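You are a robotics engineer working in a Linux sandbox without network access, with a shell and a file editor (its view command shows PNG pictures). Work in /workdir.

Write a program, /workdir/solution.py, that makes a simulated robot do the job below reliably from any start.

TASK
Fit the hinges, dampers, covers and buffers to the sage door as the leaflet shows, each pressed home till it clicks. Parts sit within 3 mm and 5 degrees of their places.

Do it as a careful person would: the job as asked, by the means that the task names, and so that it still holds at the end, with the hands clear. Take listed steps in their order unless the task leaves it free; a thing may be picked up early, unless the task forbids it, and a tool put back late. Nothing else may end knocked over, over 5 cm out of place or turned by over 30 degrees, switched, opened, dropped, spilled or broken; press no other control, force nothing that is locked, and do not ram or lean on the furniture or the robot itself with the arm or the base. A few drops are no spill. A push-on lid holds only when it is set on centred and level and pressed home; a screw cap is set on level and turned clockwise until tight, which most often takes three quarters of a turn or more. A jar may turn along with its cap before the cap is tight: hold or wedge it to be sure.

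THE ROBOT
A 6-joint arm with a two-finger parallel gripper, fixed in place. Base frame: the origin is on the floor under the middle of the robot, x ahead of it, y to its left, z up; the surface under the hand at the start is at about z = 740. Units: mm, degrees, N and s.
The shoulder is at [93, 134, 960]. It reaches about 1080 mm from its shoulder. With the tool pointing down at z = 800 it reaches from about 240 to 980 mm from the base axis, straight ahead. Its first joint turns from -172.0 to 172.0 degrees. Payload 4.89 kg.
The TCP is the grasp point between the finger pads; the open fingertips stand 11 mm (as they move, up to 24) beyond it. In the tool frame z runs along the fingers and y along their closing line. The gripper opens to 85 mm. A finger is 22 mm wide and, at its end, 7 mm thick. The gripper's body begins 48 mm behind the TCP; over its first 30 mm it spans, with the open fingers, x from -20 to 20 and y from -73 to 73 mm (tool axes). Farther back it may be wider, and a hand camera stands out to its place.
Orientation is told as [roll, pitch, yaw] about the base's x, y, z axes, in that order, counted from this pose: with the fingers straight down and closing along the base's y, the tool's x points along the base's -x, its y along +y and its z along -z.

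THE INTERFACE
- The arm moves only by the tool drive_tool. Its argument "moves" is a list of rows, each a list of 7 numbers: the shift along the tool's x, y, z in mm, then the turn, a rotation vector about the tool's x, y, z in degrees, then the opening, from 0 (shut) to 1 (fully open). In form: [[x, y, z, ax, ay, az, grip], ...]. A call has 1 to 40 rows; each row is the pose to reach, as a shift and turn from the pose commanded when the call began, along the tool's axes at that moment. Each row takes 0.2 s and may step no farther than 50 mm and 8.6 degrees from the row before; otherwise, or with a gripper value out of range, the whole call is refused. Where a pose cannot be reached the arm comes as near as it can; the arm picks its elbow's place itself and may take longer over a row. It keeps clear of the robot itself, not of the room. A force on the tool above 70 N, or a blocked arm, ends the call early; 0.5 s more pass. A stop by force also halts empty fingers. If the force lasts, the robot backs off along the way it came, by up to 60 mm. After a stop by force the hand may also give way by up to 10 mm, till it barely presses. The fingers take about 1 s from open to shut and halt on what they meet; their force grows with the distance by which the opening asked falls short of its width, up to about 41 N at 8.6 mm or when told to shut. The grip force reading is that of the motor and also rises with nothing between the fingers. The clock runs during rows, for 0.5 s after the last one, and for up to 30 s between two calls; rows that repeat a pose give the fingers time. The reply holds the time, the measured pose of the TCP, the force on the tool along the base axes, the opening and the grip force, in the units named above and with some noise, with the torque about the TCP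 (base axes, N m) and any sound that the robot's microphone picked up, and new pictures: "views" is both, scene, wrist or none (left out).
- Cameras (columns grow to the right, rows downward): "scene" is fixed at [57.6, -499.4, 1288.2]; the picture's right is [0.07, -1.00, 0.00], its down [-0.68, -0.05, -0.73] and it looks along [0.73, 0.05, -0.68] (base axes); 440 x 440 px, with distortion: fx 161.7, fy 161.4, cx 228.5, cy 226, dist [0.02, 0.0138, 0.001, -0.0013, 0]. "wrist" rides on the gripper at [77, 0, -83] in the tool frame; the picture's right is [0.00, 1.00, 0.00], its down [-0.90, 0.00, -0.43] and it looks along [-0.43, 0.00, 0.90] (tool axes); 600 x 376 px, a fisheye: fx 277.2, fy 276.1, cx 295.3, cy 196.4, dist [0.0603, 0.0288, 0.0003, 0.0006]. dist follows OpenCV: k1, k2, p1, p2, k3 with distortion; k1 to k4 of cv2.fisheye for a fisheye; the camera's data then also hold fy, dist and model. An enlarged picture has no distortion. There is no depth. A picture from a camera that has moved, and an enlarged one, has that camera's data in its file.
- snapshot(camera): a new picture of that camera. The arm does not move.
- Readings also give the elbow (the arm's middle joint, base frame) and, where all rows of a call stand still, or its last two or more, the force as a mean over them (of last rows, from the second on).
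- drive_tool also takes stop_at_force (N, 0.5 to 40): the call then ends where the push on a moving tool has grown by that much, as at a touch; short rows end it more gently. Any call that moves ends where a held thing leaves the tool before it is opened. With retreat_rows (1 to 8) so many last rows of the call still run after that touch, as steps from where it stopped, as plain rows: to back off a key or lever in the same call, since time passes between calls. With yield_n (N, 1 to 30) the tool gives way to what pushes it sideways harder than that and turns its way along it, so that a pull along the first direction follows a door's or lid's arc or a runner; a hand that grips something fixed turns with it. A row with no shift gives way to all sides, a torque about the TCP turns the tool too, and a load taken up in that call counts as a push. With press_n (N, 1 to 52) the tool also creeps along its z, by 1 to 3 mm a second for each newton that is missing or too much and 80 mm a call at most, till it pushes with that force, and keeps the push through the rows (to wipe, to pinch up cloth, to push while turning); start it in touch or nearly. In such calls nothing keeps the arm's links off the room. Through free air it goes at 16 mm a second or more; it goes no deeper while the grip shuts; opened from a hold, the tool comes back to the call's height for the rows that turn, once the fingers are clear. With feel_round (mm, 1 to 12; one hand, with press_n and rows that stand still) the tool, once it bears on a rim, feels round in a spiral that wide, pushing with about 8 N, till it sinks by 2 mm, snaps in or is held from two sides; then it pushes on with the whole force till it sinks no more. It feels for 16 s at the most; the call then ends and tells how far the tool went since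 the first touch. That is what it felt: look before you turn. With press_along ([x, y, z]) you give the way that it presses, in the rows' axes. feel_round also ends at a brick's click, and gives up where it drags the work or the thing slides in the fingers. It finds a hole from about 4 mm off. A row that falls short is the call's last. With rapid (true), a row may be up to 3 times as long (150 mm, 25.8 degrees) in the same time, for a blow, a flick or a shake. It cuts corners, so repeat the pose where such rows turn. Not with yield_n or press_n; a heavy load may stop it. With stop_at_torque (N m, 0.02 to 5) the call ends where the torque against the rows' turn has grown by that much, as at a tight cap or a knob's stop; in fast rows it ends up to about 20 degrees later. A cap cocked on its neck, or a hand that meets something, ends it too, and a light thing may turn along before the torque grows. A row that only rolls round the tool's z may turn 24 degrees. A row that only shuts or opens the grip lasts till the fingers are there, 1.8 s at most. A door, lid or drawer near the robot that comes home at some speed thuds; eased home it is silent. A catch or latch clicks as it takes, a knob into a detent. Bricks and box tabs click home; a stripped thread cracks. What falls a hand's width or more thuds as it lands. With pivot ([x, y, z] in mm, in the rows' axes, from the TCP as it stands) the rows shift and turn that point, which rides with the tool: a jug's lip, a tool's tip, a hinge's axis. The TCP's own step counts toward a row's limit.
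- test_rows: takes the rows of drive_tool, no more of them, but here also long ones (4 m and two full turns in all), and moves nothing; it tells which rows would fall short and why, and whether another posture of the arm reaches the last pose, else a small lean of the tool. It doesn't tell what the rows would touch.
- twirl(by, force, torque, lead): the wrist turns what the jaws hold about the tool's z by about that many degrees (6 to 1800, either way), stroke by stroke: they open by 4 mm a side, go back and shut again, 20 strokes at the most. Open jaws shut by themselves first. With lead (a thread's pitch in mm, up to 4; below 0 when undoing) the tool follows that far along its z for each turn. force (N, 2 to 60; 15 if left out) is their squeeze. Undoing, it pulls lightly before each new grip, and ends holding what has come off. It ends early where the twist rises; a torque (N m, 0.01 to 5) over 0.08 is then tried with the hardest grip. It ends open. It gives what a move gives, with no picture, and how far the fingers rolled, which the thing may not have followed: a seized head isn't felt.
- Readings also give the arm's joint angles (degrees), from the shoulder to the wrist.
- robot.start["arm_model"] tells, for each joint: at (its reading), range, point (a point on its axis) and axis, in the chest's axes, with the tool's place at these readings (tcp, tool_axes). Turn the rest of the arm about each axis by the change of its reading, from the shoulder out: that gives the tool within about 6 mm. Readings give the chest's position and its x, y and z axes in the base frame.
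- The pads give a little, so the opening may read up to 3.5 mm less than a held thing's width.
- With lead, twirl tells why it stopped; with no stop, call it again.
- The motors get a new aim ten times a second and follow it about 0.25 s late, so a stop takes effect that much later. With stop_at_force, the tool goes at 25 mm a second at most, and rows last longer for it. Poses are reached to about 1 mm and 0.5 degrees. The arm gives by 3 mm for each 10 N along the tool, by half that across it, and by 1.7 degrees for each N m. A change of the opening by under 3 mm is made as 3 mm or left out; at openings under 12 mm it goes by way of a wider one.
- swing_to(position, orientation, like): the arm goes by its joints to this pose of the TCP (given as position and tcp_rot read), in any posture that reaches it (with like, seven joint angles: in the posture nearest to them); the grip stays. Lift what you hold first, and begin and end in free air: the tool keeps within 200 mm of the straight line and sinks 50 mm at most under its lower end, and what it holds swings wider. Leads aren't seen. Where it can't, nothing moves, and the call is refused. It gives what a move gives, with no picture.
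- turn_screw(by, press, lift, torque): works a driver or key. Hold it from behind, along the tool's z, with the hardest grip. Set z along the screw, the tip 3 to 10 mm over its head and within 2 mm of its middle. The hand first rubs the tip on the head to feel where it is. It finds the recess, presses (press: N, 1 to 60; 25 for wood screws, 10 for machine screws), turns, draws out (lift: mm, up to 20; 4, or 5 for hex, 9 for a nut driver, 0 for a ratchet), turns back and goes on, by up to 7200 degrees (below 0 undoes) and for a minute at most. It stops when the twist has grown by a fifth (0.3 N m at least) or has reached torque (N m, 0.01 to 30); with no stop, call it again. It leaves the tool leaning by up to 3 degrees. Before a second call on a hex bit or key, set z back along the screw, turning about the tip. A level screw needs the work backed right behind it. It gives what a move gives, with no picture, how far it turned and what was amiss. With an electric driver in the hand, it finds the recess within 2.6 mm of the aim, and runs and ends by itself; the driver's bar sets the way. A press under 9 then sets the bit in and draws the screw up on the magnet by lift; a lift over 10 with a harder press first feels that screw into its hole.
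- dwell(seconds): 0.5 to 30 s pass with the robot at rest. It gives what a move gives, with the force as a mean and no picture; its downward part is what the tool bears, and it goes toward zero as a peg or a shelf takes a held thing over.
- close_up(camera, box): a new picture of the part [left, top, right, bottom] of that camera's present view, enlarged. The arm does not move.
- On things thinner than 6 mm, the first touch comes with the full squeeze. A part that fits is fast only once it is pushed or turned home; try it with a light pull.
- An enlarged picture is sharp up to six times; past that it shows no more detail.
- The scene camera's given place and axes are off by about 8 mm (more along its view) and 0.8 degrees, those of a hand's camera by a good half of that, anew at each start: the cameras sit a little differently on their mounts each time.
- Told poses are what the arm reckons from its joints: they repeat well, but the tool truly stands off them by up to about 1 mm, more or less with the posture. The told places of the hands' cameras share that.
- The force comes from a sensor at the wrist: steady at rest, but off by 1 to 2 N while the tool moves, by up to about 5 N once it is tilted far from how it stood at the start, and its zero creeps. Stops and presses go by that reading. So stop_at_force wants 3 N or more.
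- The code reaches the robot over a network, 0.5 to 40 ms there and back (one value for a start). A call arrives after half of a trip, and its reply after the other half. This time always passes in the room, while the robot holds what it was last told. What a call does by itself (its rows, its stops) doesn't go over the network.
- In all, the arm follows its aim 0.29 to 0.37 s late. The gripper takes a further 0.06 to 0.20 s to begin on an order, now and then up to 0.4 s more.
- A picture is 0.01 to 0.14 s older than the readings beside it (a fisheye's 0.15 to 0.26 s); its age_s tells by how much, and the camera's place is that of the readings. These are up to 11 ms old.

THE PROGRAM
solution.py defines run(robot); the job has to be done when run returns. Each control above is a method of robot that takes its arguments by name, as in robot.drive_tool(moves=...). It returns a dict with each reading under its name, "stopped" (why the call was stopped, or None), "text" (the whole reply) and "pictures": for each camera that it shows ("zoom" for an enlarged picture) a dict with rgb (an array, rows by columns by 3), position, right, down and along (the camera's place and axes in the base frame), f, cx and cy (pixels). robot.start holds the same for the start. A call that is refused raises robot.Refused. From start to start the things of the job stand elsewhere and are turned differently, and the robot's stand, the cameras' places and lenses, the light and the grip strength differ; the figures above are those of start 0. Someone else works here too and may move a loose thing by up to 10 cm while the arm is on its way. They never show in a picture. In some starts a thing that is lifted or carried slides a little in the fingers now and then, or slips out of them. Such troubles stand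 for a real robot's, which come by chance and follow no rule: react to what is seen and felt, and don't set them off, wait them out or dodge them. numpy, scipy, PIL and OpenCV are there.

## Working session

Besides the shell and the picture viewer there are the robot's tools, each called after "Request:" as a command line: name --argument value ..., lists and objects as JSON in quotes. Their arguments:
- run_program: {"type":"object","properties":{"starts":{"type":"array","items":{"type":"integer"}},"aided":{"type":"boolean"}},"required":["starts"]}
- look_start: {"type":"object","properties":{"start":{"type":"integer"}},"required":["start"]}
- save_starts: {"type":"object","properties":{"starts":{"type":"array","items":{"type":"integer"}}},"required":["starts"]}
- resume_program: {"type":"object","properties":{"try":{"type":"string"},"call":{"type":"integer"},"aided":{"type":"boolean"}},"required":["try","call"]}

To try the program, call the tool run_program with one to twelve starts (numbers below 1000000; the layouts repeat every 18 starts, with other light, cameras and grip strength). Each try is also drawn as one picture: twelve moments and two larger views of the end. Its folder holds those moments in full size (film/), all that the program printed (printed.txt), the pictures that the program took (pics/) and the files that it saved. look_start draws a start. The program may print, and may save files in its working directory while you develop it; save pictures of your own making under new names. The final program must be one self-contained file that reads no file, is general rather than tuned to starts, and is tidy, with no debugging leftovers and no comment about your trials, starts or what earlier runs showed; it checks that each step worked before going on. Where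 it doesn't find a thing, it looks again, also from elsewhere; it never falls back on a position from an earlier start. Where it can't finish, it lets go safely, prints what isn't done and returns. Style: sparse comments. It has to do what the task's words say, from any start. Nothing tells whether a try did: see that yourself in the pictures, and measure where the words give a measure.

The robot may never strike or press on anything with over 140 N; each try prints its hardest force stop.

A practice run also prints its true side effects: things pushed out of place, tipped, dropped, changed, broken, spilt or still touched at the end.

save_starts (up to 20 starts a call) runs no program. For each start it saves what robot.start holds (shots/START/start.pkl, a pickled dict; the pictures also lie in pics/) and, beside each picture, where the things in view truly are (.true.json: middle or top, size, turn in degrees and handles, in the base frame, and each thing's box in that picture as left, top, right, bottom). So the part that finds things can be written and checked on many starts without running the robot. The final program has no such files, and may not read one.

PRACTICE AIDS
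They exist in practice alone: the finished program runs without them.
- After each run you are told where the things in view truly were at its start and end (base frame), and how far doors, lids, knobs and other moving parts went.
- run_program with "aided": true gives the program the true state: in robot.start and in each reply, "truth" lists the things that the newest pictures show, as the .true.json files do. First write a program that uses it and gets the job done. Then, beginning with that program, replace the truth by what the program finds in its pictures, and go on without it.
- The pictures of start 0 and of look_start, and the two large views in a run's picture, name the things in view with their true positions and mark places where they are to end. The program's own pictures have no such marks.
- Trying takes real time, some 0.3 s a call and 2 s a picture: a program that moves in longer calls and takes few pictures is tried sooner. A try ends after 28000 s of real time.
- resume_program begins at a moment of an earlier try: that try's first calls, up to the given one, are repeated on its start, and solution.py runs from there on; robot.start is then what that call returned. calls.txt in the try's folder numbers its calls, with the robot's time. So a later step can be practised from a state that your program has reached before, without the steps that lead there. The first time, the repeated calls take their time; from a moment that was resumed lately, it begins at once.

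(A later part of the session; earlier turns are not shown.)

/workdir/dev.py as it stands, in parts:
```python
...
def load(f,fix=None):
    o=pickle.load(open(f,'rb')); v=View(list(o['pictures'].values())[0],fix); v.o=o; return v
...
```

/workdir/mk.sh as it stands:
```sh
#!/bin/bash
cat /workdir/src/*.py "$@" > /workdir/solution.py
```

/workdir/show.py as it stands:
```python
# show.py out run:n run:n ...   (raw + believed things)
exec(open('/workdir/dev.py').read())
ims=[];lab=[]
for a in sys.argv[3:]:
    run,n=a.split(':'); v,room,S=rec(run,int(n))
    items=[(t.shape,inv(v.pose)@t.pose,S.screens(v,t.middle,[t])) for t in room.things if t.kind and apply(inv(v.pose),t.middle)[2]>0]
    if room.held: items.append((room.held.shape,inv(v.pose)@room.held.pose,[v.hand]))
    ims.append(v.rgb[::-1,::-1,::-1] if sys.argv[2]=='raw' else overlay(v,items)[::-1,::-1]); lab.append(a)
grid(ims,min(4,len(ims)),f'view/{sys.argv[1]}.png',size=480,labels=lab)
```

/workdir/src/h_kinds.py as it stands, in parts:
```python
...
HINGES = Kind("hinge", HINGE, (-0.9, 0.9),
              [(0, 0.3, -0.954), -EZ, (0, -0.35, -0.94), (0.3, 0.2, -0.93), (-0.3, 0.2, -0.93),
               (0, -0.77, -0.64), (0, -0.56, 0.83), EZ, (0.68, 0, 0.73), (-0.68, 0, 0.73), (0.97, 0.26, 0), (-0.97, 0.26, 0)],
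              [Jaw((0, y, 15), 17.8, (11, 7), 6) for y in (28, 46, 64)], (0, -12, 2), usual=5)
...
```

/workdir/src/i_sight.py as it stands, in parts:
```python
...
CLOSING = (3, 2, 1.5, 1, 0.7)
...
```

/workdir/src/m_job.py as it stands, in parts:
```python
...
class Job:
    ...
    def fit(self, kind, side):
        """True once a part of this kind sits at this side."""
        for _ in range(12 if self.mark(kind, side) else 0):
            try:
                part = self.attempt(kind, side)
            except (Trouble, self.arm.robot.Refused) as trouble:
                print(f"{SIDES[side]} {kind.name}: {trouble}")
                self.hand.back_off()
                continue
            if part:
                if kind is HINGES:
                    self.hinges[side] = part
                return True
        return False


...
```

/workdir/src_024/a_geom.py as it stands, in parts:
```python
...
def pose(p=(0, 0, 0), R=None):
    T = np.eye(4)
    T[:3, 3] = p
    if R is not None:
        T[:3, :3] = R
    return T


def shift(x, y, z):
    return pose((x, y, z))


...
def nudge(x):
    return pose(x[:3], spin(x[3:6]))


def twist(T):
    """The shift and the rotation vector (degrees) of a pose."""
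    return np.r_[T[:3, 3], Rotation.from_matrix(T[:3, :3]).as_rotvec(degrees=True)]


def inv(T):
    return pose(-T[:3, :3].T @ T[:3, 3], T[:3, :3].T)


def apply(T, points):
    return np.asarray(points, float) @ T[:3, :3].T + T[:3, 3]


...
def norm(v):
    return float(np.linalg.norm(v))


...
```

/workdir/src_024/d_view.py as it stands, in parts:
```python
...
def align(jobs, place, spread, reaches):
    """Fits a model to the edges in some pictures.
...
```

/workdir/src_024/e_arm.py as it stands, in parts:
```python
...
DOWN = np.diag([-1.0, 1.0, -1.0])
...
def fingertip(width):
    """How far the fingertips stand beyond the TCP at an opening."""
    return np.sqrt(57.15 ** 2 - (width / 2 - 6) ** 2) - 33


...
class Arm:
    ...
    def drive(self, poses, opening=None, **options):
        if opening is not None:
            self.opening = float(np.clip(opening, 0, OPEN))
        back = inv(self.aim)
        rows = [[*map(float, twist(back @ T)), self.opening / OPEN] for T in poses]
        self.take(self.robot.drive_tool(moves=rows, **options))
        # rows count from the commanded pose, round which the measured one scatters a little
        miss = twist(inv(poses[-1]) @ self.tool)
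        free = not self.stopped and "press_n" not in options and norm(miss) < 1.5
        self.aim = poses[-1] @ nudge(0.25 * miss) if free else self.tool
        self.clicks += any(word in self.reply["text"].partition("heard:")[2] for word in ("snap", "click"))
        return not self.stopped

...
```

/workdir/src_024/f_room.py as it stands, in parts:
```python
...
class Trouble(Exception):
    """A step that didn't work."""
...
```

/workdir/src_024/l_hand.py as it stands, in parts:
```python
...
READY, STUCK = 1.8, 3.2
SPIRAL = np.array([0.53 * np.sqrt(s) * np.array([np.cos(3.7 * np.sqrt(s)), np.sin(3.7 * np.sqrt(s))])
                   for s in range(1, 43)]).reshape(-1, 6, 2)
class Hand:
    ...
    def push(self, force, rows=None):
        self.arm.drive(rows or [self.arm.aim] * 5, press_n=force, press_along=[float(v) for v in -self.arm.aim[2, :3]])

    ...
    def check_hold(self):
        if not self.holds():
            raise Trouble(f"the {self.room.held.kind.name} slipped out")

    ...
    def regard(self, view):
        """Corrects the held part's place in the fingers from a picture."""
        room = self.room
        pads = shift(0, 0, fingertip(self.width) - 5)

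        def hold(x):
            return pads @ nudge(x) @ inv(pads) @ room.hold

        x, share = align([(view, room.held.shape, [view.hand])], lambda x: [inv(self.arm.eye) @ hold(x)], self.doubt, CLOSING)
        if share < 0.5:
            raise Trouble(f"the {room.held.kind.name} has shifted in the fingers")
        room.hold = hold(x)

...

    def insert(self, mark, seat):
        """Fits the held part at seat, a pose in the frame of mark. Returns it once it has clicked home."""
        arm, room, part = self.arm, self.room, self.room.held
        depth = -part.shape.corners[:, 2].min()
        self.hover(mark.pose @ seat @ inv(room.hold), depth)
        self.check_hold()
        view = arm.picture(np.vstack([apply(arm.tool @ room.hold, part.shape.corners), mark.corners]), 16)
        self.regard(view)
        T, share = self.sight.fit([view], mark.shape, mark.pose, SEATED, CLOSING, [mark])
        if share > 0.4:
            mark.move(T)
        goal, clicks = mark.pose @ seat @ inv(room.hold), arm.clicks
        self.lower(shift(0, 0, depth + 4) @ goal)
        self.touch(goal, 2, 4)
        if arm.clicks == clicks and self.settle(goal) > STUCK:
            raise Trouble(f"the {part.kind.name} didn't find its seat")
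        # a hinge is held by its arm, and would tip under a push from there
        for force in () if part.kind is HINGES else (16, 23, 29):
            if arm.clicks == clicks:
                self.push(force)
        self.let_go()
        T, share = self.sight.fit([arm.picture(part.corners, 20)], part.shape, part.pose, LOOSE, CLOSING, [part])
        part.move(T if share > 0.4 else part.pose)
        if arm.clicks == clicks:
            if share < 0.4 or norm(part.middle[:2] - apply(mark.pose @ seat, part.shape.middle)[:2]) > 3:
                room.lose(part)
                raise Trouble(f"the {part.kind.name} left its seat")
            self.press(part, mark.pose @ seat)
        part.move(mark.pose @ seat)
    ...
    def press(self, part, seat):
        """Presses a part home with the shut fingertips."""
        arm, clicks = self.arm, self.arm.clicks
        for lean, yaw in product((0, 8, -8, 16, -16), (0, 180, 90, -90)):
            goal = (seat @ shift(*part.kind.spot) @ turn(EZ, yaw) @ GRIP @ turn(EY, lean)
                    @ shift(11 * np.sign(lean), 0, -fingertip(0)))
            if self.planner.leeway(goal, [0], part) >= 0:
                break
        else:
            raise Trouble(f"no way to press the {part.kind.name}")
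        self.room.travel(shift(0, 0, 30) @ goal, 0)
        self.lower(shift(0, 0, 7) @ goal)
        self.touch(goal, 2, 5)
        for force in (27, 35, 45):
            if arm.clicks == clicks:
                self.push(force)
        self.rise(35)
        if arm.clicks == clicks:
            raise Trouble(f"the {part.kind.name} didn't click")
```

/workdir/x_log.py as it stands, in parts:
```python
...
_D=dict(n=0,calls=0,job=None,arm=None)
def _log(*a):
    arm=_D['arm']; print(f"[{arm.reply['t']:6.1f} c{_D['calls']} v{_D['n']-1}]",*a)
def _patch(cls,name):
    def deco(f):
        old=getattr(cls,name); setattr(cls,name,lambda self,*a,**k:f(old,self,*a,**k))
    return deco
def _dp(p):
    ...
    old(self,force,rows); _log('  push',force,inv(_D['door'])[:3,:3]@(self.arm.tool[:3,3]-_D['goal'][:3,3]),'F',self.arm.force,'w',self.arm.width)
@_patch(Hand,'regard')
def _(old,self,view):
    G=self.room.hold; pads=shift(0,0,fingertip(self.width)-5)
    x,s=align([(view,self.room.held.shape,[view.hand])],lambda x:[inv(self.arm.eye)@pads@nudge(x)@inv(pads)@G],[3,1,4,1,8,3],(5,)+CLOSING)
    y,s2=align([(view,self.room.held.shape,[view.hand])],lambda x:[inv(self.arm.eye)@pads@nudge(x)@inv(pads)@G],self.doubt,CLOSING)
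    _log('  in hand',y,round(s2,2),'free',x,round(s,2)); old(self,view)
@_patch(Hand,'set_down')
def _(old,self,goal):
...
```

```bash
cd /workdir && ls runs/024_start2 | grep -v "^v[0-9]" | head; sed -n 272,279p runs/024_start2/calls.txt | cut -c1-420; python show.py out ov 024_start0:63 024_start0:58 024_start2:56 024_start12:57
```

```text
calls.txt
film
film.png
pics
printed.txt
solution.py
272 432.3 s drive_tool
273 434.1 s drive_tool
274 435.6 s drive_tool
275 437.2 s drive_tool
276 439.5 s drive_tool
277 440.7 s drive_tool
278 440.7 s close_up
279 443.2 s drive_tool
```

View /workdir/view/out.png

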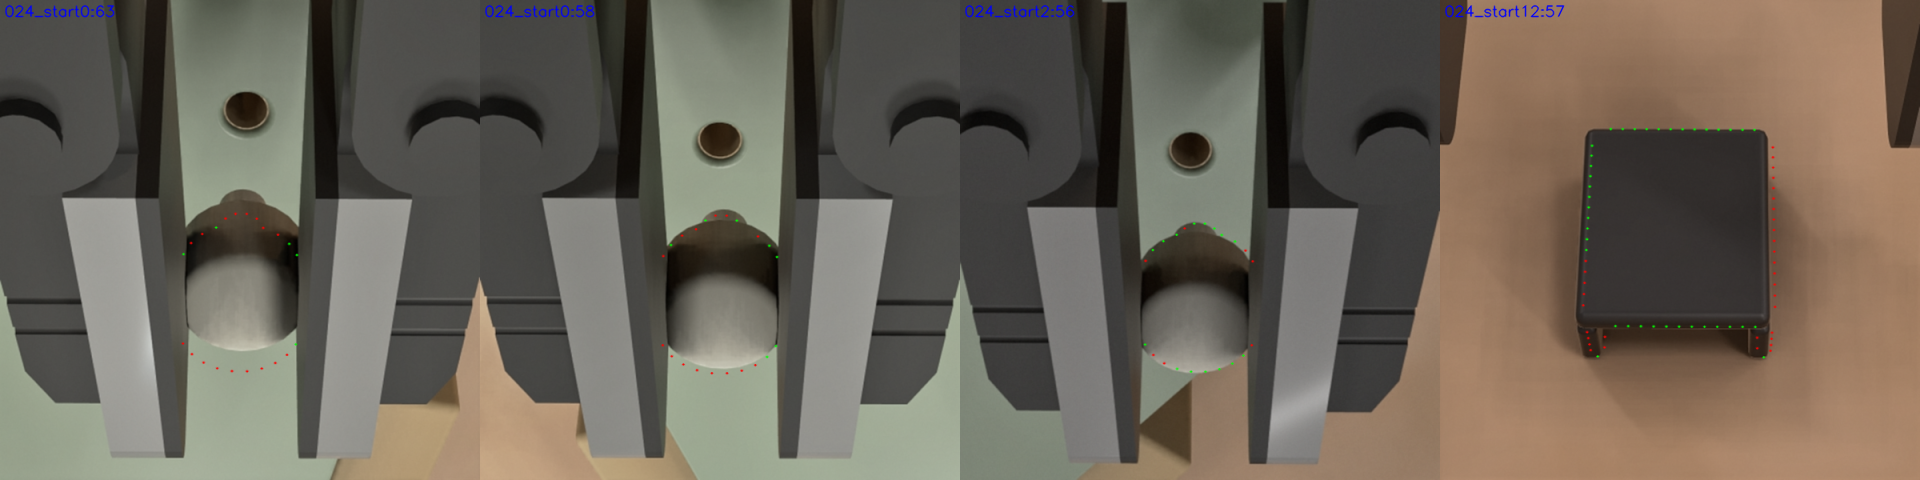

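```bash
cd /workdir && export OMP_NUM_THREADS=1 && cat > /tmp/h.py <<'E'
exec(open('/workdir/dev.py').read())
NM={'BUFFER':'door buffer','DAMPER':'hinge damper','ARM_COVER':'arm cover','CUP_COVER':'cup cover','HINGE':'press-in hinge'}
first=True
for run in sorted(glob.glob('runs/024_start*')):
    out=[]
    for f in sorted(glob.glob(run+'/v*.pkl')):
        d=pickle.load(open(f,'rb'))
        if d['held'] and d['held'][0]=='BUFFER' and d['truth']:
            sh=globals()[d['held'][0]]; mid=apply(d['tool']@d['held'][1],sh.middle)
            tr=d['truth'] if isinstance(d['truth'],list) else sum(d['truth'].values(),[])
            c=[o for o in tr if o['name']==NM[d['held'][0]]]
            if not c: continue
            o=min(c,key=lambda o:norm(np.array(o['centre'])-mid))
            if first: print(o); first=False
            out.append((f[-8:-4],(d['tool'][:3,:3].T@(np.array(o['centre'])-mid)).round(1),o.get('size'),o.get('tilt')))
    print(run[5:],*out)
E
python /tmp/h.py
```

```text
{'name': 'door buffer', 'centre': [609.0, -387.0, 820.0], 'size': [12.0, 12.0, 16.0], 'yaw': 29.0, 'tilt': 1, 'foot_top_z': [812.0, 828.0]}
024_start0 ('v058', array([ 0.7,  0.1, -1.9]), [12.0, 12.0, 16.0], 1) ('v063', array([-0.4, -0.9, -1.5]), [12.0, 12.0, 16.0], 2)
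024_start1 ('v061', array([-1.3,  0.2, -1.3]), [12.0, 12.0, 16.0], 1) ('v067', array([-1.8, -1. , -0.3]), [12.0, 12.0, 16.0], 2)
024_start10 ('v051', array([ 0.1,  0.5, -1.5]), [12.0, 12.0, 16.0], 2) ('v054', array([-0.3,  0.1, -0.8]), [12.0, 12.0, 16.0], 2)
024_start11 ('v052', array([-0.6,  1.5, -0.7]), [12.0, 12.0, 16.0], 2) ('v055', array([ 0.3, -0.2, -1.3]), [12.0, 12.0, 16.0], 3)
024_start12 ('v073', array([-0.7,  0.3, -0.9]), [12.0, 12.0, 16.0], 1) ('v076', array([-0.1, -0.4, -1.5]), [12.0, 12.0, 16.0], 1)
024_start2 ('v053', array([-1.3, -0.3, -2.1]), [12.0, 12.0, 16.0], 2) ('v056', array([-0.4, -0.2, -1.7]), [12.0, 12.0, 16.0], 2)
024_start3 ('v048', array([-0.7, -0.8, -0.2]), [12.0, 12.0, 16.0], 2) ('v051', array([-0.2, -0.1, -1.2]), [12.0, 12.0, 16.0], 2)
024_start4 ('v050', array([-0.8, -0.8, -1.6]), [12.0, 12.0, 16.0], 2) ('v053', array([-1.2,  0. , -0.8]), [12.0, 12.0, 16.0], 2)
024_start5 ('v066', array([-0.4, -1. , -1. ]), [12.0, 12.0, 16.0], 1) ('v069', array([-1.9,  0.1, -1.8]), [12.0, 12.0, 16.0], 3)
024_start6 ('v057', array([-1.3,  0.4, -0.8]), [12.0, 12.0, 16.0], 2) ('v060', array([-1.6,  0.1, -1.1]), [12.0, 12.0, 16.0], 2)
024_start8 ('v060', array([ 0.3, -0.6, -1.7]), [12.0, 12.0, 16.0], 2) ('v065', array([ 0.4,  0.3, -1.6]), [12.0, 12.0, 16.0], 2)
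024_start9 ('v053', array([-0.1,  0.5, -1.1]), [12.0, 12.0, 16.0], 2) ('v058', array([-0.2,  0.2, -0.4]), [12.0, 12.0, 16.0], 1)
```

```bash
cd /workdir && cat > /tmp/x_exp.py <<'E'

def run(robot):
    np.set_printoptions(precision=2,suppress=True,linewidth=200)
    r=robot.start; R=Rotation.from_euler("xyz", r["tcp_rot"], degrees=True).as_matrix() @ DOWN
    p0=np.array(r['position']); down=[float(v) for v in -R[2]]
    def call(tag,d=(0,0,0),n=5,g=0,**o):
        row=[*map(float,R.T@np.array(d,float)),0,0,0,g]
        r=robot.drive_tool(moves=[row]*n,**o)
        print(tag,np.array(r['position'])-p0,r.get('mean force',r['force']),r['gripper_width'],r['t'],'|',[l for l in r['text'].split('\n') if ':' not in l[:18] or 'heard' in l or 'stop' in l])
    call('still')
    call('p6',press_n=6,press_along=down)
    call('p6',press_n=6,press_along=down)
    call('still')
    call('p6 +2x',(2,0,0),press_n=6,press_along=down)
    call('p6 0',press_n=6,press_along=down)
    call('p6 -2x',(-2,0,0),press_n=6,press_along=down)
    call('p16',press_n=16,press_along=down)
    call('p23',press_n=23,press_along=down)
    call('still')
    call('p2',press_n=2,press_along=down)
    call('still')
    call('p23',press_n=23,press_along=down)
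    call('open',g=21/85,n=3)
    call('up',(0,0,20),g=21/85,n=3)
E
./mk.sh /tmp/x_exp.py; sed -n 262,265p runs/024_start2/calls.txt
```

```text
262 415.3 s drive_tool
263 416.8 s drive_tool
264 417.9 s drive_tool
265 419.7 s drive_tool
```

Request:
resume_program --try "024_start2" --call 264

```text
start 2: the program ran to its end; ended at 442 s after 15 calls; force stops 0; side effects: none; picture: runs/025_start2/film.png
truly, at the start (base frame, mm): press-in hinge middle [792.0, 553.0, 754.0], turned -100.0 degrees; press-in hinge middle [867.0, 424.0, 753.0], turned -28.0 degrees; cup cover middle [633.0, -303.0, 744.0], turned -152.0 degrees; cup cover middle [853.0, -315.0, 744.0], turned 23.0 degrees; hinge damper middle [540.0, -86.0, 750.0], turned -179.0 degrees; hinge damper middle [788.0, -168.0, 750.0], turned -38.0 degrees; arm cover middle [539.0, -161.0, 745.0], turned -125.0 degrees; arm cover middle [621.0, -211.0, 745.0], turned -6.0 degrees; door buffer middle [600.0, 396.0, 746.0], turned -60.0 degrees; door buffer middle [640.0, 461.0, 746.0], turned -139.0 degrees
truly, at the end (base frame, mm): press-in hinge middle [850.0, -10.0, 793.0], turned -90.0 degrees; press-in hinge middle [851.0, 210.0, 793.0], turned -90.0 degrees; cup cover middle [810.0, 210.0, 790.0], turned -90.0 degrees; cup cover middle [809.0, -10.0, 790.0], turned -90.0 degrees; hinge damper middle [847.0, 210.0, 811.0], turned -90.0 degrees; hinge damper middle [846.0, -10.0, 811.0], turned -91.0 degrees; arm cover middle [882.0, -10.0, 806.0], turned -91.0 degrees; arm cover middle [883.0, 210.0, 806.0], turned 89.0 degrees; door buffer middle [650.0, 251.0, 787.0], turned 65.0 degrees; door buffer middle [649.0, -49.0, 787.0], turned -59.0 degrees;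 bored sage door middle [735.0, 101.0, 776.0], turned -90.0 degrees; hinge leaflet middle [1006.0, 45.0, 873.0], turned -92.0 degrees
still [0.1 0.  0.2] [0.41, -0.86, 3.59] 12.0 419.5 | ["joints allow a turn about the tool's z of: [170.0, -170.0]"]
p6 [ 0.3 -0.1 -0.2] [0.85, -0.93, 5.65] 12.0 421.1 | ["joints allow a turn about the tool's z of: [170.0, -170.0]"]
p6 [ 0.4 -0.2 -0.3] [1.26, -1.15, 5.87] 12.0 422.7 | ["joints allow a turn about the tool's z of: [170.0, -170.0]"]
still [ 0.2  0.  -0.6] [1.33, -2.09, 4.17] 12.0 424.3 | ["joints allow a turn about the tool's z of: [170.0, -170.0]"]
p6 +2x [ 2.1  0.3 -1.2] [-1.91, -2.67, 5.11] 12.0 425.9 | ["joints allow a turn about the tool's z of: [170.0, -170.0]"]
p6 0 [ 1.9  0.1 -2.4] [-0.9, -1.92, 4.26] 12.0 427.5 | ["joints allow a turn about the tool's z of: [170.0, -170.0]"]
p6 -2x [ 0.7 -0.2 -4.4] [1.92, -2.47, 3.6] 12.0 429.1 | ["joints allow a turn about the tool's z of: [170.0, -170.0]"]
p16 [ 0.9 -0.1 -5.6] [2.69, -3.46, 12.14] 12.0 430.7 | ["joints allow a turn about the tool's z of: [170.0, -170.0]"]
p23 [ 1.  -0.5 -6.5] [3.12, -3.36, 20.56] 12.0 432.2 | ["joints allow a turn about the tool's z of: [170.0, -170.0]", 'heard: snap']
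still [ 1.  -0.5 -6.7] [2.73, -3.03, 23.49] 12.0 433.9 | ["joints allow a turn about the tool's z of: [170.0, -170.0]"]
p2 [ 0.5 -0.3 -6.4] [1.68, -3.22, 5.61] 12.0 435.4 | ["joints allow a turn about the tool's z of: [170.0, -170.0]"]
still [ 0.5 -0.3 -6.4] [0.8, -3.64, -0.2] 12.0 437.0 | ["joints allow a turn about the tool's z of: [170.0, -170.0]"]
p23 [ 0.5 -0.4 -6.8] [2.77, -3.87, 20.02] 12.0 438.6 | ["joints allow a turn about the tool's z of: [170.0, -170.0]"]
open [ 0.5 -0.4 -6.8] [0.29, -1.17, 3.42] 21.2 441.1 | ["joints allow a turn about the tool's z of: [170.0, -170.0]"]
up [0.  0.5 5.1] [0.37, -0.75, 2.98] 21.2 442.3 | ["joints allow a turn about the tool's z of: [170.0, -170.0]"]
```

```bash
cd /workdir && python - <<'E'
def sub(f,a,b):
    s=open(f).read(); assert s.count(a)==1,(f,a,s.count(a)); open(f,'w').write(s.replace(a,b))
sub('src/e_arm.py','''        free = not self.stopped and "press_n" not in options and norm(miss) < 1.5
        self.aim = poses[-1] @ nudge(0.25 * miss) if free else self.tool
''','''        if "press_n" in options and not self.stopped:
            self.aim = shift(0, 0, self.tool[2, 3] - poses[-1][2, 3]) @ poses[-1]
        else:
            self.aim = poses[-1] @ nudge(0.25 * miss) if not self.stopped and norm(miss) < 1.5 else self.tool
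''')
f='src/l_hand.py'
s=open(f).read()
a=s.index('        x, share = align([(view, room.held.shape'); b=s.index('    def insert(')
s=s[:a]+'''        def fit(doubt, reaches):
            return align([(view, room.held.shape, [view.hand])], lambda x: [inv(self.arm.eye) @ hold(x)], doubt, reaches)

        # either it is where it was gripped, or it has slid down
        down = -view.tool[2, :3]
        x, share = fit(self.doubt, CLOSING)
        slid, slid_share = fit(np.hypot(self.doubt, np.r_[4 * down, 0, 3, 0]), (5,) + CLOSING)
        if slid[:3] @ down > 1.2 and slid_share > share - 0.03 or slid_share > share + 0.15:
            x, share = slid, slid_share
        if share < 0.45:
            raise Trouble(f"the {room.held.kind.name} has shifted in the fingers")
        room.hold = hold(x)

    def settle(self, goal):
        """Feels round under a light push till the held part sinks. Returns its height over the seat."""
        arm, k = self.arm, 0
        centre, height = goal[:2, 3], arm.tool[2, 3] - goal[2, 3]

        def slide(offsets):
            self.push(6, [pose([*(centre + xy), arm.aim[2, 3]], goal[:3, :3]) for xy in offsets])
            self.check_hold()
            return arm.tool[2, 3] - goal[2, 3]

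        if height <= READY:
            return height
        while height > READY and k < (len(SPIRAL) if height > STUCK else 2):
            now = slide(SPIRAL[k])
            k += 1
            if now < max(height - 0.8, READY):
                centre, height, k = arm.tool[:2, 3], now, 0
        return slide(np.zeros((3, 2)))

    def press_home(self, forces, clicks):
        """Pushes ever harder till the count of clicks grows, then eases off."""
        for force in forces:
            if self.arm.clicks == clicks:
                self.push(force)
        self.push(2)

'''+s[b:]
open(f,'w').write(s)
sub(f,'''        for force in () if part.kind is HINGES else (16, 23, 29):
            if arm.clicks == clicks:
                self.push(force)
''','''        self.press_home(() if part.kind is HINGES else (16, 23, 29), clicks)
''')
sub(f,'''        for force in (27, 35, 45):
            if arm.clicks == clicks:
                self.push(force)
''','''        self.press_home((27, 35, 45), clicks)
''')
sub('src/m_job.py','range(12 if','range(16 if')
s=open('x_log.py').read()
s=s.replace('''    arm=_D['arm']; print(f"[{arm.reply['t']:6.1f} c{_D['calls']} v{_D['n']-1}]",*a)''','''    arm=_D['arm']
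    with open('log.txt','a') as f: _print(f"[{arm.reply['t']:6.1f} c{_D['calls']} v{_D['n']-1}]",*a,file=f)
_print=print
def print(*a):
    _print(*a); _log('!!!',*a)''')
a=s.index("@_patch(Hand,'regard')"); b=s.index("@_patch(Hand,'set_down')")
s=s[:a]+'''@_patch(Hand,'regard')
def _(old,self,view):
    G=self.room.hold; pads=shift(0,0,fingertip(self.width)-5); down=-view.tool[2,:3]
    x,s=align([(view,self.room.held.shape,[view.hand])],lambda x:[inv(self.arm.eye)@pads@nudge(x)@inv(pads)@G],np.hypot(self.doubt, np.r_[4 * down, 0, 3, 0]),(5,)+CLOSING)
    y,s2=align([(view,self.room.held.shape,[view.hand])],lambda x:[inv(self.arm.eye)@pads@nudge(x)@inv(pads)@G],self.doubt,CLOSING)
    _log('  in hand',y,round(s2,2),'free',x,round(s,2)); old(self,view); _log('  took',twist(inv(pads)@self.room.hold@inv(G)@pads))
'''+s[b:]
open('x_log.py','w').write(s)
E
./mk.sh x_log.py && python -c "import solution" && sed -n '/def insert/,$p' src/l_hand.py
```

```text
    def insert(self, mark, seat):
        """Fits the held part at seat, a pose in the frame of mark. Returns it once it has clicked home."""
        arm, room, part = self.arm, self.room, self.room.held
        depth = -part.shape.corners[:, 2].min()
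        self.hover(mark.pose @ seat @ inv(room.hold), depth)
        self.check_hold()
        view = arm.picture(np.vstack([apply(arm.tool @ room.hold, part.shape.corners), mark.corners]), 16)
        self.regard(view)
        T, share = self.sight.fit([view], mark.shape, mark.pose, SEATED, CLOSING, [mark])
        if share > 0.4:
            mark.move(T)
        goal, clicks = mark.pose @ seat @ inv(room.hold), arm.clicks
        self.lower(shift(0, 0, depth + 4) @ goal)
        self.touch(goal, 2, 4)
        if arm.clicks == clicks and self.settle(goal) > STUCK:
            raise Trouble(f"the {part.kind.name} didn't find its seat")
        # a hinge is held by its arm, and would tip under a push from there
        self.press_home(() if part.kind is HINGES else (16, 23, 29), clicks)
        self.let_go()
        T, share = self.sight.fit([arm.picture(part.corners, 20)], part.shape, part.pose, LOOSE, CLOSING, [part])
        part.move(T if share > 0.4 else part.pose)
        if arm.clicks == clicks:
            if share < 0.4 or norm(part.middle[:2] - apply(mark.pose @ seat, part.shape.middle)[:2]) > 3:
                room.lose(part)
                raise Trouble(f"the {part.kind.name} left its seat")
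            self.press(part, mark.pose @ seat)
        part.move(mark.pose @ seat)
        part.fitted = True
        return part

    def press(self, part, seat):
        """Presses a part home with the shut fingertips."""
        arm, clicks = self.arm, self.arm.clicks
        for lean, yaw in product((0, 8, -8, 16, -16), (0, 180, 90, -90)):
            goal = (seat @ shift(*part.kind.spot) @ turn(EZ, yaw) @ GRIP @ turn(EY, lean)
                    @ shift(11 * np.sign(lean), 0, -fingertip(0)))
            if self.planner.leeway(goal, [0], part) >= 0:
                break
        else:
            raise Trouble(f"no way to press the {part.kind.name}")
        self.room.travel(shift(0, 0, 30) @ goal, 0)
        self.lower(shift(0, 0, 7) @ goal)
        self.touch(goal, 2, 5)
        self.press_home((27, 35, 45), clicks)
        self.rise(35)
        if arm.clicks == clicks:
            raise Trouble(f"the {part.kind.name} didn't click")
```

Request:
run_program --starts '[1,5,8,12,14,15,16,17]'

```text
start 1: the program ran to its end; ended at 724 s after 433 calls; force stops 0; side effects: none; picture: runs/026_start1/film.png
truly, at the start (base frame, mm): press-in hinge middle [265.0, 871.0, 762.0], turned -27.0 degrees; press-in hinge middle [153.0, 603.0, 753.0], turned 20.0 degrees; cup cover middle [710.0, 358.0, 744.0], turned -52.0 degrees; cup cover middle [915.0, 293.0, 744.0], turned 34.0 degrees; hinge damper middle [594.0, 169.0, 750.0], turned -23.0 degrees; hinge damper middle [767.0, 253.0, 750.0], turned -44.0 degrees; arm cover middle [810.0, 395.0, 745.0], turned -99.0 degrees; arm cover middle [764.0, 189.0, 745.0], turned -42.0 degrees; door buffer middle [304.0, 460.0, 748.0], turned -134.0 degrees
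truly, at the end (base frame, mm): press-in hinge middle [645.0, 488.0, 793.0], turned -45.0 degrees; press-in hinge middle [490.0, 644.0, 793.0], turned -45.0 degrees; cup cover middle [616.0, 459.0, 790.0], turned -45.0 degrees; cup cover middle [461.0, 615.0, 790.0], turned -45.0 degrees; hinge damper middle [642.0, 486.0, 811.0], turned -45.0 degrees; hinge damper middle [487.0, 641.0, 811.0], turned -45.0 degrees; arm cover middle [668.0, 511.0, 806.0], turned -45.0 degrees; arm cover middle [512.0, 667.0, 806.0], turned 135.0 degrees; door buffer middle [531.0, 318.0, 787.0], turned 16.0 degrees; door buffer middle [319.0, 530.0, 787.0], turned 46.0 degrees; bored sage door middle [485.0, 484.0, 776.0], turned -45.0 degrees; hinge leaflet middle [697.0, 720.0, 873.0], turned -31.0 degrees
right cup cover: the cup cover didn't click
right cup cover: the cup cover didn't click
right cup cover: the cup cover didn't click
right buffer: no buffer to be had
all parts are fitted

start 5: the program ran to its end; ended at 461 s after 284 calls; force stops 0; side effects: none; picture: runs/026_start5/film.png
truly, at the start (base frame, mm): press-in hinge middle [893.0, 456.0, 770.0], turned 124.0 degrees; press-in hinge middle [615.0, 419.0, 753.0], turned 6.0 degrees; cup cover middle [505.0, 7.0, 744.0], turned 132.0 degrees; cup cover middle [566.0, -94.0, 744.0], turned -127.0 degrees; hinge damper middle [813.0, -170.0, 750.0], turned 0.0 degrees; hinge damper middle [815.0, -240.0, 750.0], turned 141.0 degrees; arm cover middle [721.0, -133.0, 745.0], turned 75.0 degrees; arm cover middle [669.0, -236.0, 745.0], turned 53.0 degrees; door buffer middle [708.0, 461.0, 746.0], turned -109.0 degrees; door buffer middle [743.0, 607.0, 746.0], turned 155.0 degrees
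truly, at the end (base frame, mm): press-in hinge middle [901.0, -10.0, 793.0], turned -90.0 degrees; press-in hinge middle [902.0, 210.0, 793.0], turned -90.0 degrees; cup cover middle [860.0, -9.0, 790.0], turned -90.0 degrees; cup cover middle [861.0, 211.0, 790.0], turned -90.0 degrees; hinge damper middle [897.0, -10.0, 811.0], turned -90.0 degrees; hinge damper middle [898.0, 210.0, 811.0], turned -90.0 degrees; arm cover middle [933.0, -10.0, 806.0], turned -90.0 degrees; arm cover middle [934.0, 210.0, 806.0], turned 90.0 degrees; door buffer middle [700.0, -49.0, 787.0], turned -50.0 degrees; door buffer middle [701.0, 251.0, 787.0], turned 84.0 degrees; bored sage door middle [785.0, 101.0, 776.0], turned -90.0 degrees; hinge leaflet middle [1085.0, 3.0, 873.0], turned -80.0 degrees
left hinge: the arm was stopped on its way
all parts are fitted

start 8: the program ran to its end; ended at 542 s after 299 calls; force stops 0; side effects: none; picture: runs/026_start8/film.png
truly, at the start (base frame, mm): press-in hinge middle [351.0, 780.0, 765.0], turned -135.0 degrees; press-in hinge middle [196.0, 948.0, 753.0], turned -48.0 degrees; cup cover middle [508.0, 351.0, 744.0], turned -168.0 degrees; cup cover middle [925.0, 543.0, 744.0], turned -155.0 degrees; hinge damper middle [621.0, 222.0, 750.0], turned -117.0 degrees; hinge damper middle [716.0, 410.0, 750.0], turned 69.0 degrees; arm cover middle [677.0, 269.0, 745.0], turned 115.0 degrees; arm cover middle [788.0, 230.0, 745.0], turned -92.0 degrees; door buffer middle [345.0, 561.0, 748.0], turned -135.0 degrees
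truly, at the end (base frame, mm): press-in hinge middle [524.0, 750.0, 793.0], turned -45.0 degrees; press-in hinge middle [679.0, 594.0, 793.0], turned -45.0 degrees; cup cover middle [495.0, 721.0, 790.0], turned -45.0 degrees; cup cover middle [650.0, 565.0, 790.0], turned -45.0 degrees; hinge damper middle [522.0, 747.0, 811.0], turned -45.0 degrees; hinge damper middle [677.0, 591.0, 811.0], turned -45.0 degrees; arm cover middle [547.0, 772.0, 806.0], turned 134.0 degrees; arm cover middle [702.0, 616.0, 806.0], turned 135.0 degrees; door buffer middle [565.0, 424.0, 787.0], turned -75.0 degrees; door buffer middle [354.0, 637.0, 787.0], turned 133.0 degrees; bored sage door middle [520.0, 590.0, 776.0], turned -45.0 degrees
all parts are fitted

start 12: the program ran to its end; ended at 528 s after 323 calls; force stops 0; side effects: none; picture: runs/026_start12/film.png
truly, at the start (base frame, mm): press-in hinge middle [633.0, 425.0, 753.0], turned 6.0 degrees; press-in hinge middle [891.0, 332.0, 770.0], turned -73.0 degrees; cup cover middle [997.0, -321.0, 744.0], turned -53.0 degrees; cup cover middle [688.0, -196.0, 744.0], turned 73.0 degrees; hinge damper middle [901.0, -271.0, 750.0], turned 149.0 degrees; hinge damper middle [792.0, -218.0, 750.0], turned 78.0 degrees; arm cover middle [746.0, -303.0, 745.0], turned 68.0 degrees; arm cover middle [639.0, -349.0, 745.0], turned 138.0 degrees; door buffer middle [694.0, 324.0, 746.0], turned -92.0 degrees; door buffer middle [706.0, 553.0, 746.0], turned -1.0 degrees
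truly, at the end (base frame, mm): press-in hinge middle [900.0, -60.0, 793.0], turned -90.0 degrees; press-in hinge middle [901.0, 160.0, 793.0], turned -90.0 degrees; cup cover middle [859.0, -60.0, 790.0], turned -91.0 degrees; cup cover middle [860.0, 160.0, 790.0], turned -90.0 degrees; hinge damper middle [896.0, -60.0, 811.0], turned -90.0 degrees; hinge damper middle [897.0, 160.0, 811.0], turned -90.0 degrees; arm cover middle [932.0, -60.0, 806.0], turned 90.0 degrees; arm cover middle [933.0, 160.0, 806.0], turned -90.0 degrees; door buffer middle [699.0, -99.0, 787.0], turned -70.0 degrees; door buffer middle [701.0, 201.0, 787.0], turned 76.0 degrees; bored sage door middle [785.0, 51.0, 776.0], turned -90.0 degrees; hinge leaflet middle [1119.0, 49.0, 873.0], turned -83.0 degrees
all parts are fitted

start 14: the program ran to its end; ended at 468 s after 295 calls; force stops 0; side effects: none; picture: runs/026_start14/film.png
truly, at the start (base frame, mm): press-in hinge middle [786.0, 567.0, 764.0], turned 94.0 degrees; press-in hinge middle [846.0, 387.0, 770.0], turned 77.0 degrees; cup cover middle [712.0, -215.0, 744.0], turned 18.0 degrees; cup cover middle [574.0, -161.0, 744.0], turned -17.0 degrees; hinge damper middle [590.0, -313.0, 750.0], turned 84.0 degrees; hinge damper middle [915.0, -154.0, 750.0], turned 58.0 degrees; arm cover middle [938.0, -206.0, 745.0], turned -177.0 degrees; arm cover middle [507.0, 83.0, 745.0], turned 64.0 degrees; door buffer middle [519.0, 479.0, 746.0], turned -19.0 degrees; door buffer middle [553.0, 218.0, 746.0], turned 97.0 degrees
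truly, at the end (base frame, mm): press-in hinge middle [850.0, 211.0, 793.0], turned -90.0 degrees; press-in hinge middle [850.0, -9.0, 793.0], turned -90.0 degrees; cup cover middle [809.0, 211.0, 790.0], turned -90.0 degrees; cup cover middle [809.0, -9.0, 790.0], turned -90.0 degrees; hinge damper middle [846.0, 211.0, 811.0], turned -90.0 degrees; hinge damper middle [846.0, -9.0, 811.0], turned -90.0 degrees; arm cover middle [882.0, 211.0, 806.0], turned 90.0 degrees; arm cover middle [882.0, -9.0, 806.0], turned -91.0 degrees; door buffer middle [649.0, 251.0, 787.0], turned 73.0 degrees; door buffer middle [649.0, -49.0, 787.0], turned -33.0 degrees; bored sage door middle [734.0, 101.0, 776.0], turned -90.0 degrees
left buffer: the buffer didn't find its seat
all parts are fitted

start 15: the program ran to its end; ended at 531 s after 293 calls; force stops 0; side effects: none; picture: runs/026_start15/film.png
truly, at the start (base frame, mm): press-in hinge middle [677.0, 274.0, 762.0], turned 127.0 degrees; press-in hinge middle [567.0, 303.0, 753.0], turned -176.0 degrees; cup cover middle [807.0, -341.0, 744.0], turned -6.0 degrees; cup cover middle [478.0, -206.0, 744.0], turned 94.0 degrees; hinge damper middle [750.0, -272.0, 750.0], turned 174.0 degrees; hinge damper middle [843.0, -437.0, 750.0], turned 133.0 degrees; arm cover middle [625.0, -230.0, 745.0], turned 170.0 degrees; arm cover middle [774.0, -481.0, 745.0], turned -7.0 degrees; door buffer middle [940.0, 358.0, 746.0], turned 37.0 degrees; door buffer middle [541.0, -67.0, 746.0], turned -26.0 degrees; bored sage door middle [735.0, 0.0, 776.0], turned -90.0 degrees
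truly, at the end (base frame, mm): press-in hinge middle [851.0, -110.0, 793.0], turned -90.0 degrees; press-in hinge middle [852.0, 110.0, 793.0], turned -90.0 degrees; cup cover middle [810.0, -110.0, 790.0], turned -90.0 degrees; cup cover middle [811.0, 110.0, 790.0], turned -90.0 degrees; hinge damper middle [848.0, 110.0, 811.0], turned -90.0 degrees; hinge damper middle [847.0, -110.0, 811.0], turned -90.0 degrees; arm cover middle [883.0, -110.0, 806.0], turned -90.0 degrees; arm cover middle [884.0, 110.0, 806.0], turned 90.0 degrees; door buffer middle [650.0, -150.0, 787.0], turned -59.0 degrees; door buffer middle [651.0, 150.0, 787.0], turned 61.0 degrees; bored sage door middle [735.0, 0.0, 776.0], turned -90.0 degrees
right buffer: no buffer to be had
right buffer: no buffer to be had
all parts are fitted

start 16: the program ran to its end; ended at 398 s after 250 calls; force stops 0; side effects: none; picture: runs/026_start16/film.png
truly, at the start (base frame, mm): press-in hinge middle [601.0, 473.0, 753.0], turned -147.0 degrees; press-in hinge middle [866.0, 493.0, 753.0], turned -165.0 degrees; cup cover middle [628.0, -234.0, 744.0], turned 91.0 degrees; cup cover middle [961.0, -110.0, 744.0], turned -36.0 degrees; hinge damper middle [744.0, -200.0, 750.0], turned -173.0 degrees; hinge damper middle [741.0, -257.0, 750.0], turned -15.0 degrees; arm cover middle [865.0, -107.0, 745.0], turned 141.0 degrees; arm cover middle [665.0, -115.0, 745.0], turned 167.0 degrees; door buffer middle [670.0, 650.0, 746.0], turned -63.0 degrees; door buffer middle [560.0, 107.0, 746.0], turned -146.0 degrees
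truly, at the end (base frame, mm): press-in hinge middle [851.0, 260.0, 793.0], turned -90.0 degrees; press-in hinge middle [851.0, 40.0, 793.0], turned -90.0 degrees; cup cover middle [810.0, 40.0, 790.0], turned -90.0 degrees; cup cover middle [810.0, 260.0, 790.0], turned -90.0 degrees; hinge damper middle [847.0, 260.0, 811.0], turned -90.0 degrees; hinge damper middle [847.0, 40.0, 811.0], turned -90.0 degrees; arm cover middle [883.0, 40.0, 806.0], turned 90.0 degrees; arm cover middle [883.0, 260.0, 806.0], turned -90.0 degrees; door buffer middle [650.0, 0.0, 787.0], turned -47.0 degrees; door buffer middle [650.0, 300.0, 787.0], turned 93.0 degrees; bored sage door middle [735.0, 150.0, 776.0], turned -90.0 degrees; hinge leaflet middle [1034.0, 191.0, 873.0], turned -101.0 degrees
all parts are fitted

start 17: the program ran to its end; ended at 434 s after 277 calls; force stops 0; side effects: none; picture: runs/026_start17/film.png
truly, at the start (base frame, mm): press-in hinge middle [782.0, 410.0, 768.0], turned 118.0 degrees; press-in hinge middle [559.0, 408.0, 753.0], turned -83.0 degrees; cup cover middle [791.0, -423.0, 744.0], turned -70.0 degrees; cup cover middle [537.0, -466.0, 744.0], turned -68.0 degrees; hinge damper middle [835.0, -349.0, 750.0], turned -157.0 degrees; hinge damper middle [703.0, -246.0, 750.0], turned 20.0 degrees; arm cover middle [887.0, -262.0, 745.0], turned 158.0 degrees; arm cover middle [615.0, -260.0, 745.0], turned -175.0 degrees; door buffer middle [636.0, 448.0, 746.0], turned 99.0 degrees
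truly, at the end (base frame, mm): press-in hinge middle [800.0, 111.0, 793.0], turned -90.0 degrees; press-in hinge middle [800.0, -109.0, 793.0], turned -90.0 degrees; cup cover middle [759.0, 111.0, 790.0], turned -90.0 degrees; cup cover middle [759.0, -109.0, 790.0], turned -90.0 degrees; hinge damper middle [796.0, 111.0, 811.0], turned -90.0 degrees; hinge damper middle [796.0, -109.0, 811.0], turned -90.0 degrees; arm cover middle [832.0, -109.0, 806.0], turned -90.0 degrees; arm cover middle [832.0, 111.0, 806.0], turned 90.0 degrees; door buffer middle [600.0, -149.0, 787.0], turned 137.0 degrees; door buffer middle [599.0, 151.0, 787.0], turned 46.0 degrees; bored sage door middle [684.0, 1.0, 776.0], turned -90.0 degrees
left damper: the damper isn't where it was
all parts are fitted
```

```bash
cd /workdir; awk '/===== right cup/,/===== left damper/' runs/026_start1/log.txt | cut -c1-150 | head -120
```

```text
[ 227.3 c135 v33] ===== right cup cover
[ 227.3 c135 v33] pick cup cover [249.   70.5 -42. ] cost 49 w 22.6 open 43 lean 0/0 [ 0.   0.  21.6]
[ 230.9 c137 v34]   fit CUP_COVER [ 0.55 -0.09 -0.02  0.    0.   -0.09] 0.93
[ 230.9 c137 v34]   fit CUP_COVER [-0.55  0.09 -0.02 -0.   -0.   -0.09] 0.93
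[ 236.2 c140 v34]   touch 0.24 lat [0.2  0.51] True
[ 236.2 c140 v34]   fit CUP_COVER [ 0.01  0.   -0.02  0.    0.   -0.  ] 0.93
[ 240.2 c143 v34]   picked True width 22.8 41.0 [ 0.34  0.   -0.37  0.    0.1   0.  ]
[ 240.2 c143 v34] set down [ 0.   0.  19.1]
[ 252.5 c148 v34]   touch -0.27 lat [0.32 0.54] True
[ 255.2 c150 v34] inspect [-0.1  0.6  2. ]
[ 257.7 c152 v35]   identify [ 0.5 -2.3  2. ] 1417 35 -0.78 -> ('cup cover', array([ 0.5,  1.1, -2.2]), array([ 0.  ,  0.13, -0.99])) 0.98 4.7s
[ 257.7 c152 v35] pick cup cover [ 0.5  1.1 -2.2] cost 37 w 67.6 open 84 lean 8/0 [ 0.    0.   15.88]
[ 264.1 c154 v36]   fit CUP_COVER [-0.16 -0.16  0.1  -1.58 -0.55 -0.33] 0.97
[ 264.1 c154 v36]   fit CUP_COVER [ 0.2  -0.2   0.22  6.37  0.87 -0.63] 0.93
[ 271.9 c159 v36]   picked True width 68.0 39.5 [-0.34  0.    0.19  0.    0.19  0.  ]
[ 274.6 c161 v37]   in hand [-1.82 -0.01  1.34 -0.08  2.01  0.22] 0.97 free [-1.22 -0.01  0.42 -0.09  3.71  0.23] 0.95
[ 274.6 c161 v37]   took [-1.82 -0.01  1.34 -0.08  2.01  0.22]
[ 274.6 c161 v37]   fit HINGE [-0.18  0.26 -0.    0.    0.    0.01] 0.86
[ 279.5 c164 v37]   touch 0.91 lat [0.21 0.27] True
[ 281.1 c165 v37]   push 16 [ 0.21  0.84 -0.29] F [-2.15 -1.6  12.51] w 68.0
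[ 282.8 c166 v37]   push 23 [ 0.14  1.47 -1.29] F [-2.38 -2.42 20.74] w 68.0
[ 284.5 c167 v37]   push 29 [ 0.21  1.83 -1.59] F [-4.35 -3.47 27.2 ] w 68.0
[ 286.1 c168 v37]   push 2 [ 0.28  1.05 -1.29] F [-0.45  0.03  7.29] w 68.0
[ 289.1 c171 v38]   fit CUP_COVER [ 0.03 -1.59  0.88  0.86  0.11  0.07] 0.78
[ 296.3 c176 v38]   touch 2.0 lat [0.26 0.55] True
[ 298.0 c177 v38]   push 27 [0.33 0.48 1.6 ] F [-5.7  -4.11 21.66] w 0.0
[ 299.7 c178 v38]   push 35 [0.33 0.62 1.5 ] F [-9.13 -6.3  33.98] w 0.0
[ 301.3 c179 v38]   push 45 [0.12 0.69 1.3 ] F [-12.06  -8.19  43.69] w 0.0
[ 303.0 c180 v38]   push 2 [0.12 0.55 2.  ] F [-2.29 -1.87 12.13] w 0.0
[ 304.3 c181 v38] !!! right cup cover: the cup cover didn't click
[ 305.5 c182 v38] pick cup cover [110.3  73.8   3.6] cost 31 w 67.6 open 84 lean 1/0 [ 0.    0.   14.88]
[ 306.8 c184 v39]   fit CUP_COVER [0.54 0.63 0.   0.   0.   0.06] 0.79
[ 306.8 c184 v39]   fit CUP_COVER [-0.46  1.66  0.03 -0.   -0.    0.03] 0.53
[ 312.5 c187 v39]   touch -0.37 lat [-0.06 -0.17] True
[ 312.5 c187 v39]   fit CUP_COVER [ 0.23  0.31  0.02  0.   -0.   -0.03] 0.79
[ 317.1 c190 v39]   picked True width 68.0 40.5 [0.23 0.   0.4  0.   0.34 0.  ]
[ 318.4 c192 v40]   in hand [-1.14  0.   -0.06  0.01 -0.5  -0.01] 0.62 free [-1.84  0.   -0.53  0.01  5.79 -0.03] 1.0
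[ 318.4 c192 v40]   took [-1.84  0.   -0.53  0.01  5.79 -0.03]
[ 318.4 c192 v40]   fit HINGE [ 0.83 -0.39 -0.   -0.    0.   -0.1 ] 0.79
[ 323.4 c195 v40]   touch 0.65 lat [0.  0.2] True
[ 325.1 c196 v40]   push 16 [0.14 0.49 0.55] F [-2.16 -1.83 13.22] w 68.0
[ 326.7 c197 v40]   push 23 [ 0.71  0.63 -0.05] F [-4.28 -2.9  21.22] w 68.0
[ 328.4 c198 v40]   push 29 [ 0.71  0.63 -0.05] F [-5.88 -3.83 27.75] w 68.0
[ 330.1 c199 v40]   push 2 [0.71 0.63 0.05] F [-0.96 -1.34  6.59] w 68.0
[ 332.8 c202 v41]   fit CUP_COVER [-0.53 -1.01  0.56  0.62 -0.04 -0.05] 0.96
[ 340.1 c207 v41]   touch 2.11 lat [-0.14  0.44] True
[ 341.8 c208 v41]   push 27 [-0.14  0.3   1.71] F [-5.78 -4.3  21.41] w 0.0
[ 343.4 c209 v41]   push 35 [-0.14  0.72  1.51] F [-9.33 -6.56 33.69] w 0.0
[ 345.1 c210 v41]   push 45 [-0.07  0.94  1.41] F [-12.01  -8.3   42.91] w 0.0
[ 346.8 c211 v41]   push 2 [0.   0.86 2.01] F [-2.72 -1.82 12.22] w 0.0
[ 348.1 c212 v41] !!! right cup cover: the cup cover didn't click
[ 349.3 c213 v41] pick cup cover [110.9  73.7   4.6] cost 42 w 67.6 open 84 lean 1/0 [ 0.    0.   14.63]
[ 350.8 c215 v42]   fit CUP_COVER [ 0.09  0.13 -0.02 -0.   -0.   -0.25] 0.9
[ 350.8 c215 v42]   fit CUP_COVER [-0.09  0.49  0.01 -0.    0.01 -0.44] 0.62
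[ 356.6 c218 v42]   touch -0.27 lat [-0.32  0.2 ] True
[ 356.6 c218 v42]   fit CUP_COVER [ 0.    0.26 -0.01 -0.    0.    0.03] 0.89
[ 361.2 c221 v42]   picked True width 68.0 39.7 [-0.34  0.    0.09  0.    0.11  0.  ]
[ 362.5 c223 v43]   in hand [-1.4  -0.   -0.01 -0.12  0.6   0.34] 0.63 free [-2.1  -0.   -0.55 -0.13  7.31  0.31] 1.0
[ 362.5 c223 v43]   took [-2.1  -0.   -0.55 -0.13  7.31  0.31]
[ 362.5 c223 v43]   fit HINGE [ 0.14  0.97  0.    0.   -0.    0.05] 0.87
[ 368.7 c227 v43]   touch 2.24 lat [-0.09  0.16] True
[ 370.5 c228 v43]   push 6 [-0.16  0.23  2.04] F [ 1.2 -1.8  6.3] w 68.0
[ 372.4 c229 v43]   push 6 [0.55 0.51 2.04] F [-2.9 -2.   6. ] w 68.0
[ 373.6 c230 v43]   push 6 [0.55 0.37 2.04] F [ 0.78 -0.71  5.1 ] w 68.0
[ 375.3 c231 v43]   push 16 [0.55 0.51 1.54] F [-0.66 -0.94 13.73] w 68.0
[ 377.0 c232 v43]   push 23 [0.62 0.58 1.24] F [-2.4  -1.56 21.3 ] w 68.0
[ 378.6 c233 v43]   push 29 [0.76 0.72 0.84] F [-2.73 -2.95 27.46] w 68.0
[ 380.3 c234 v43]   push 2 [ 0.48 -0.55  1.04] F [ 0.7  -0.86  6.91] w 68.0
[ 383.2 c237 v44]   fit CUP_COVER [-0.26 -1.15 -0.18  0.57 -0.1   0.11] 0.97
[ 390.6 c242 v44]   touch 2.21 lat [-0.25  0.68] True
[ 392.3 c243 v44]   push 27 [-0.25  0.54  1.81] F [-5.62 -4.13 21.42] w 0.0
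[ 393.9 c244 v44]   push 35 [-0.25  0.68  1.71] F [-8.89 -6.24 33.67] w 0.0
[ 395.6 c245 v44]   push 45 [-0.32  0.89  1.41] F [-11.84  -8.09  43.41] w 0.0
[ 397.3 c246 v44]   push 2 [-0.11  0.82  2.11] F [-2.72 -2.66 12.73] w 0.0
[ 398.5 c247 v44] !!! right cup cover: the cup cover didn't click
[ 399.8 c248 v44] pick cup cover [111.1  73.3   4.9] cost 42 w 67.6 open 84 lean 1/0 [ 0.    0.   14.63]
[ 404.1 c251 v45]   fit CUP_COVER [ 0.09  0.16  0.01  0.   -0.    0.01] 0.57
[ 404.1 c251 v45]   fit CUP_COVER [-0.08 -1.18 -0.   -0.   -0.    0.11] 0.94
[ 404.1 c251 v45]   picked False width 84.0 0.1 False
[ 404.1 c251 v45] pick cup cover [111.2  74.5   4.9] cost 27 w 67.6 open 84 lean 1/0 [ 0.    0.   14.63]
[ 405.6 c253 v46]   fit CUP_COVER [-0.04  0.03  0.   -0.    0.   -0.05] 0.94
[ 405.6 c253 v46]   fit CUP_COVER [ 0.04 -0.06 -0.    0.   -0.   -0.06] 0.74
[ 411.5 c256 v46]   touch -0.08 lat [0.21 0.3 ] True
[ 411.5 c256 v46]   fit CUP_COVER [ 0.03  0.18  0.01 -0.    0.    0.  ] 0.94
[ 416.1 c259 v46]   picked True width 68.0 39.8 [-0.41  0.   -0.1   0.   -0.04  0.  ]
[ 423.5 c262 v47]   in hand [-0.93  0.    0.08  0.08  2.   -0.26] 0.62 free [-1.34  0.    0.15  0.1   4.32 -0.16] 1.0
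[ 423.5 c262 v47]   took [-1.34  0.    0.15  0.1   4.32 -0.16]
[ 423.5 c262 v47]   fit HINGE [-0.3   0.16 -0.    0.   -0.    0.01] 0.83
[ 428.6 c265 v47]   touch 0.79 lat [0.52 0.26] True
[ 430.3 c266 v47]   push 16 [0.45 1.04 0.29] F [-3.01 -2.41 13.44] w 68.0
[ 431.9 c267 v47]   push 23 [0.45 1.04 0.19] F [-3.12 -2.94 21.62] w 68.0
[ 433.6 c268 v47]    heard  snap
[ 433.6 c268 v47]   push 29 [ 0.17  0.75 -0.11] F [-5.43 -3.47 27.57] w 68.0
[ 435.3 c269 v47]   push 2 [ 0.17  0.61 -0.01] F [-2.12 -0.96  6.54] w 68.0
[ 437.8 c272 v48]   fit CUP_COVER [ 0.11 -0.58  0.17 -0.33  0.31 -0.43] 0.96
[ 437.8 c272 v48] ===== left damper
```

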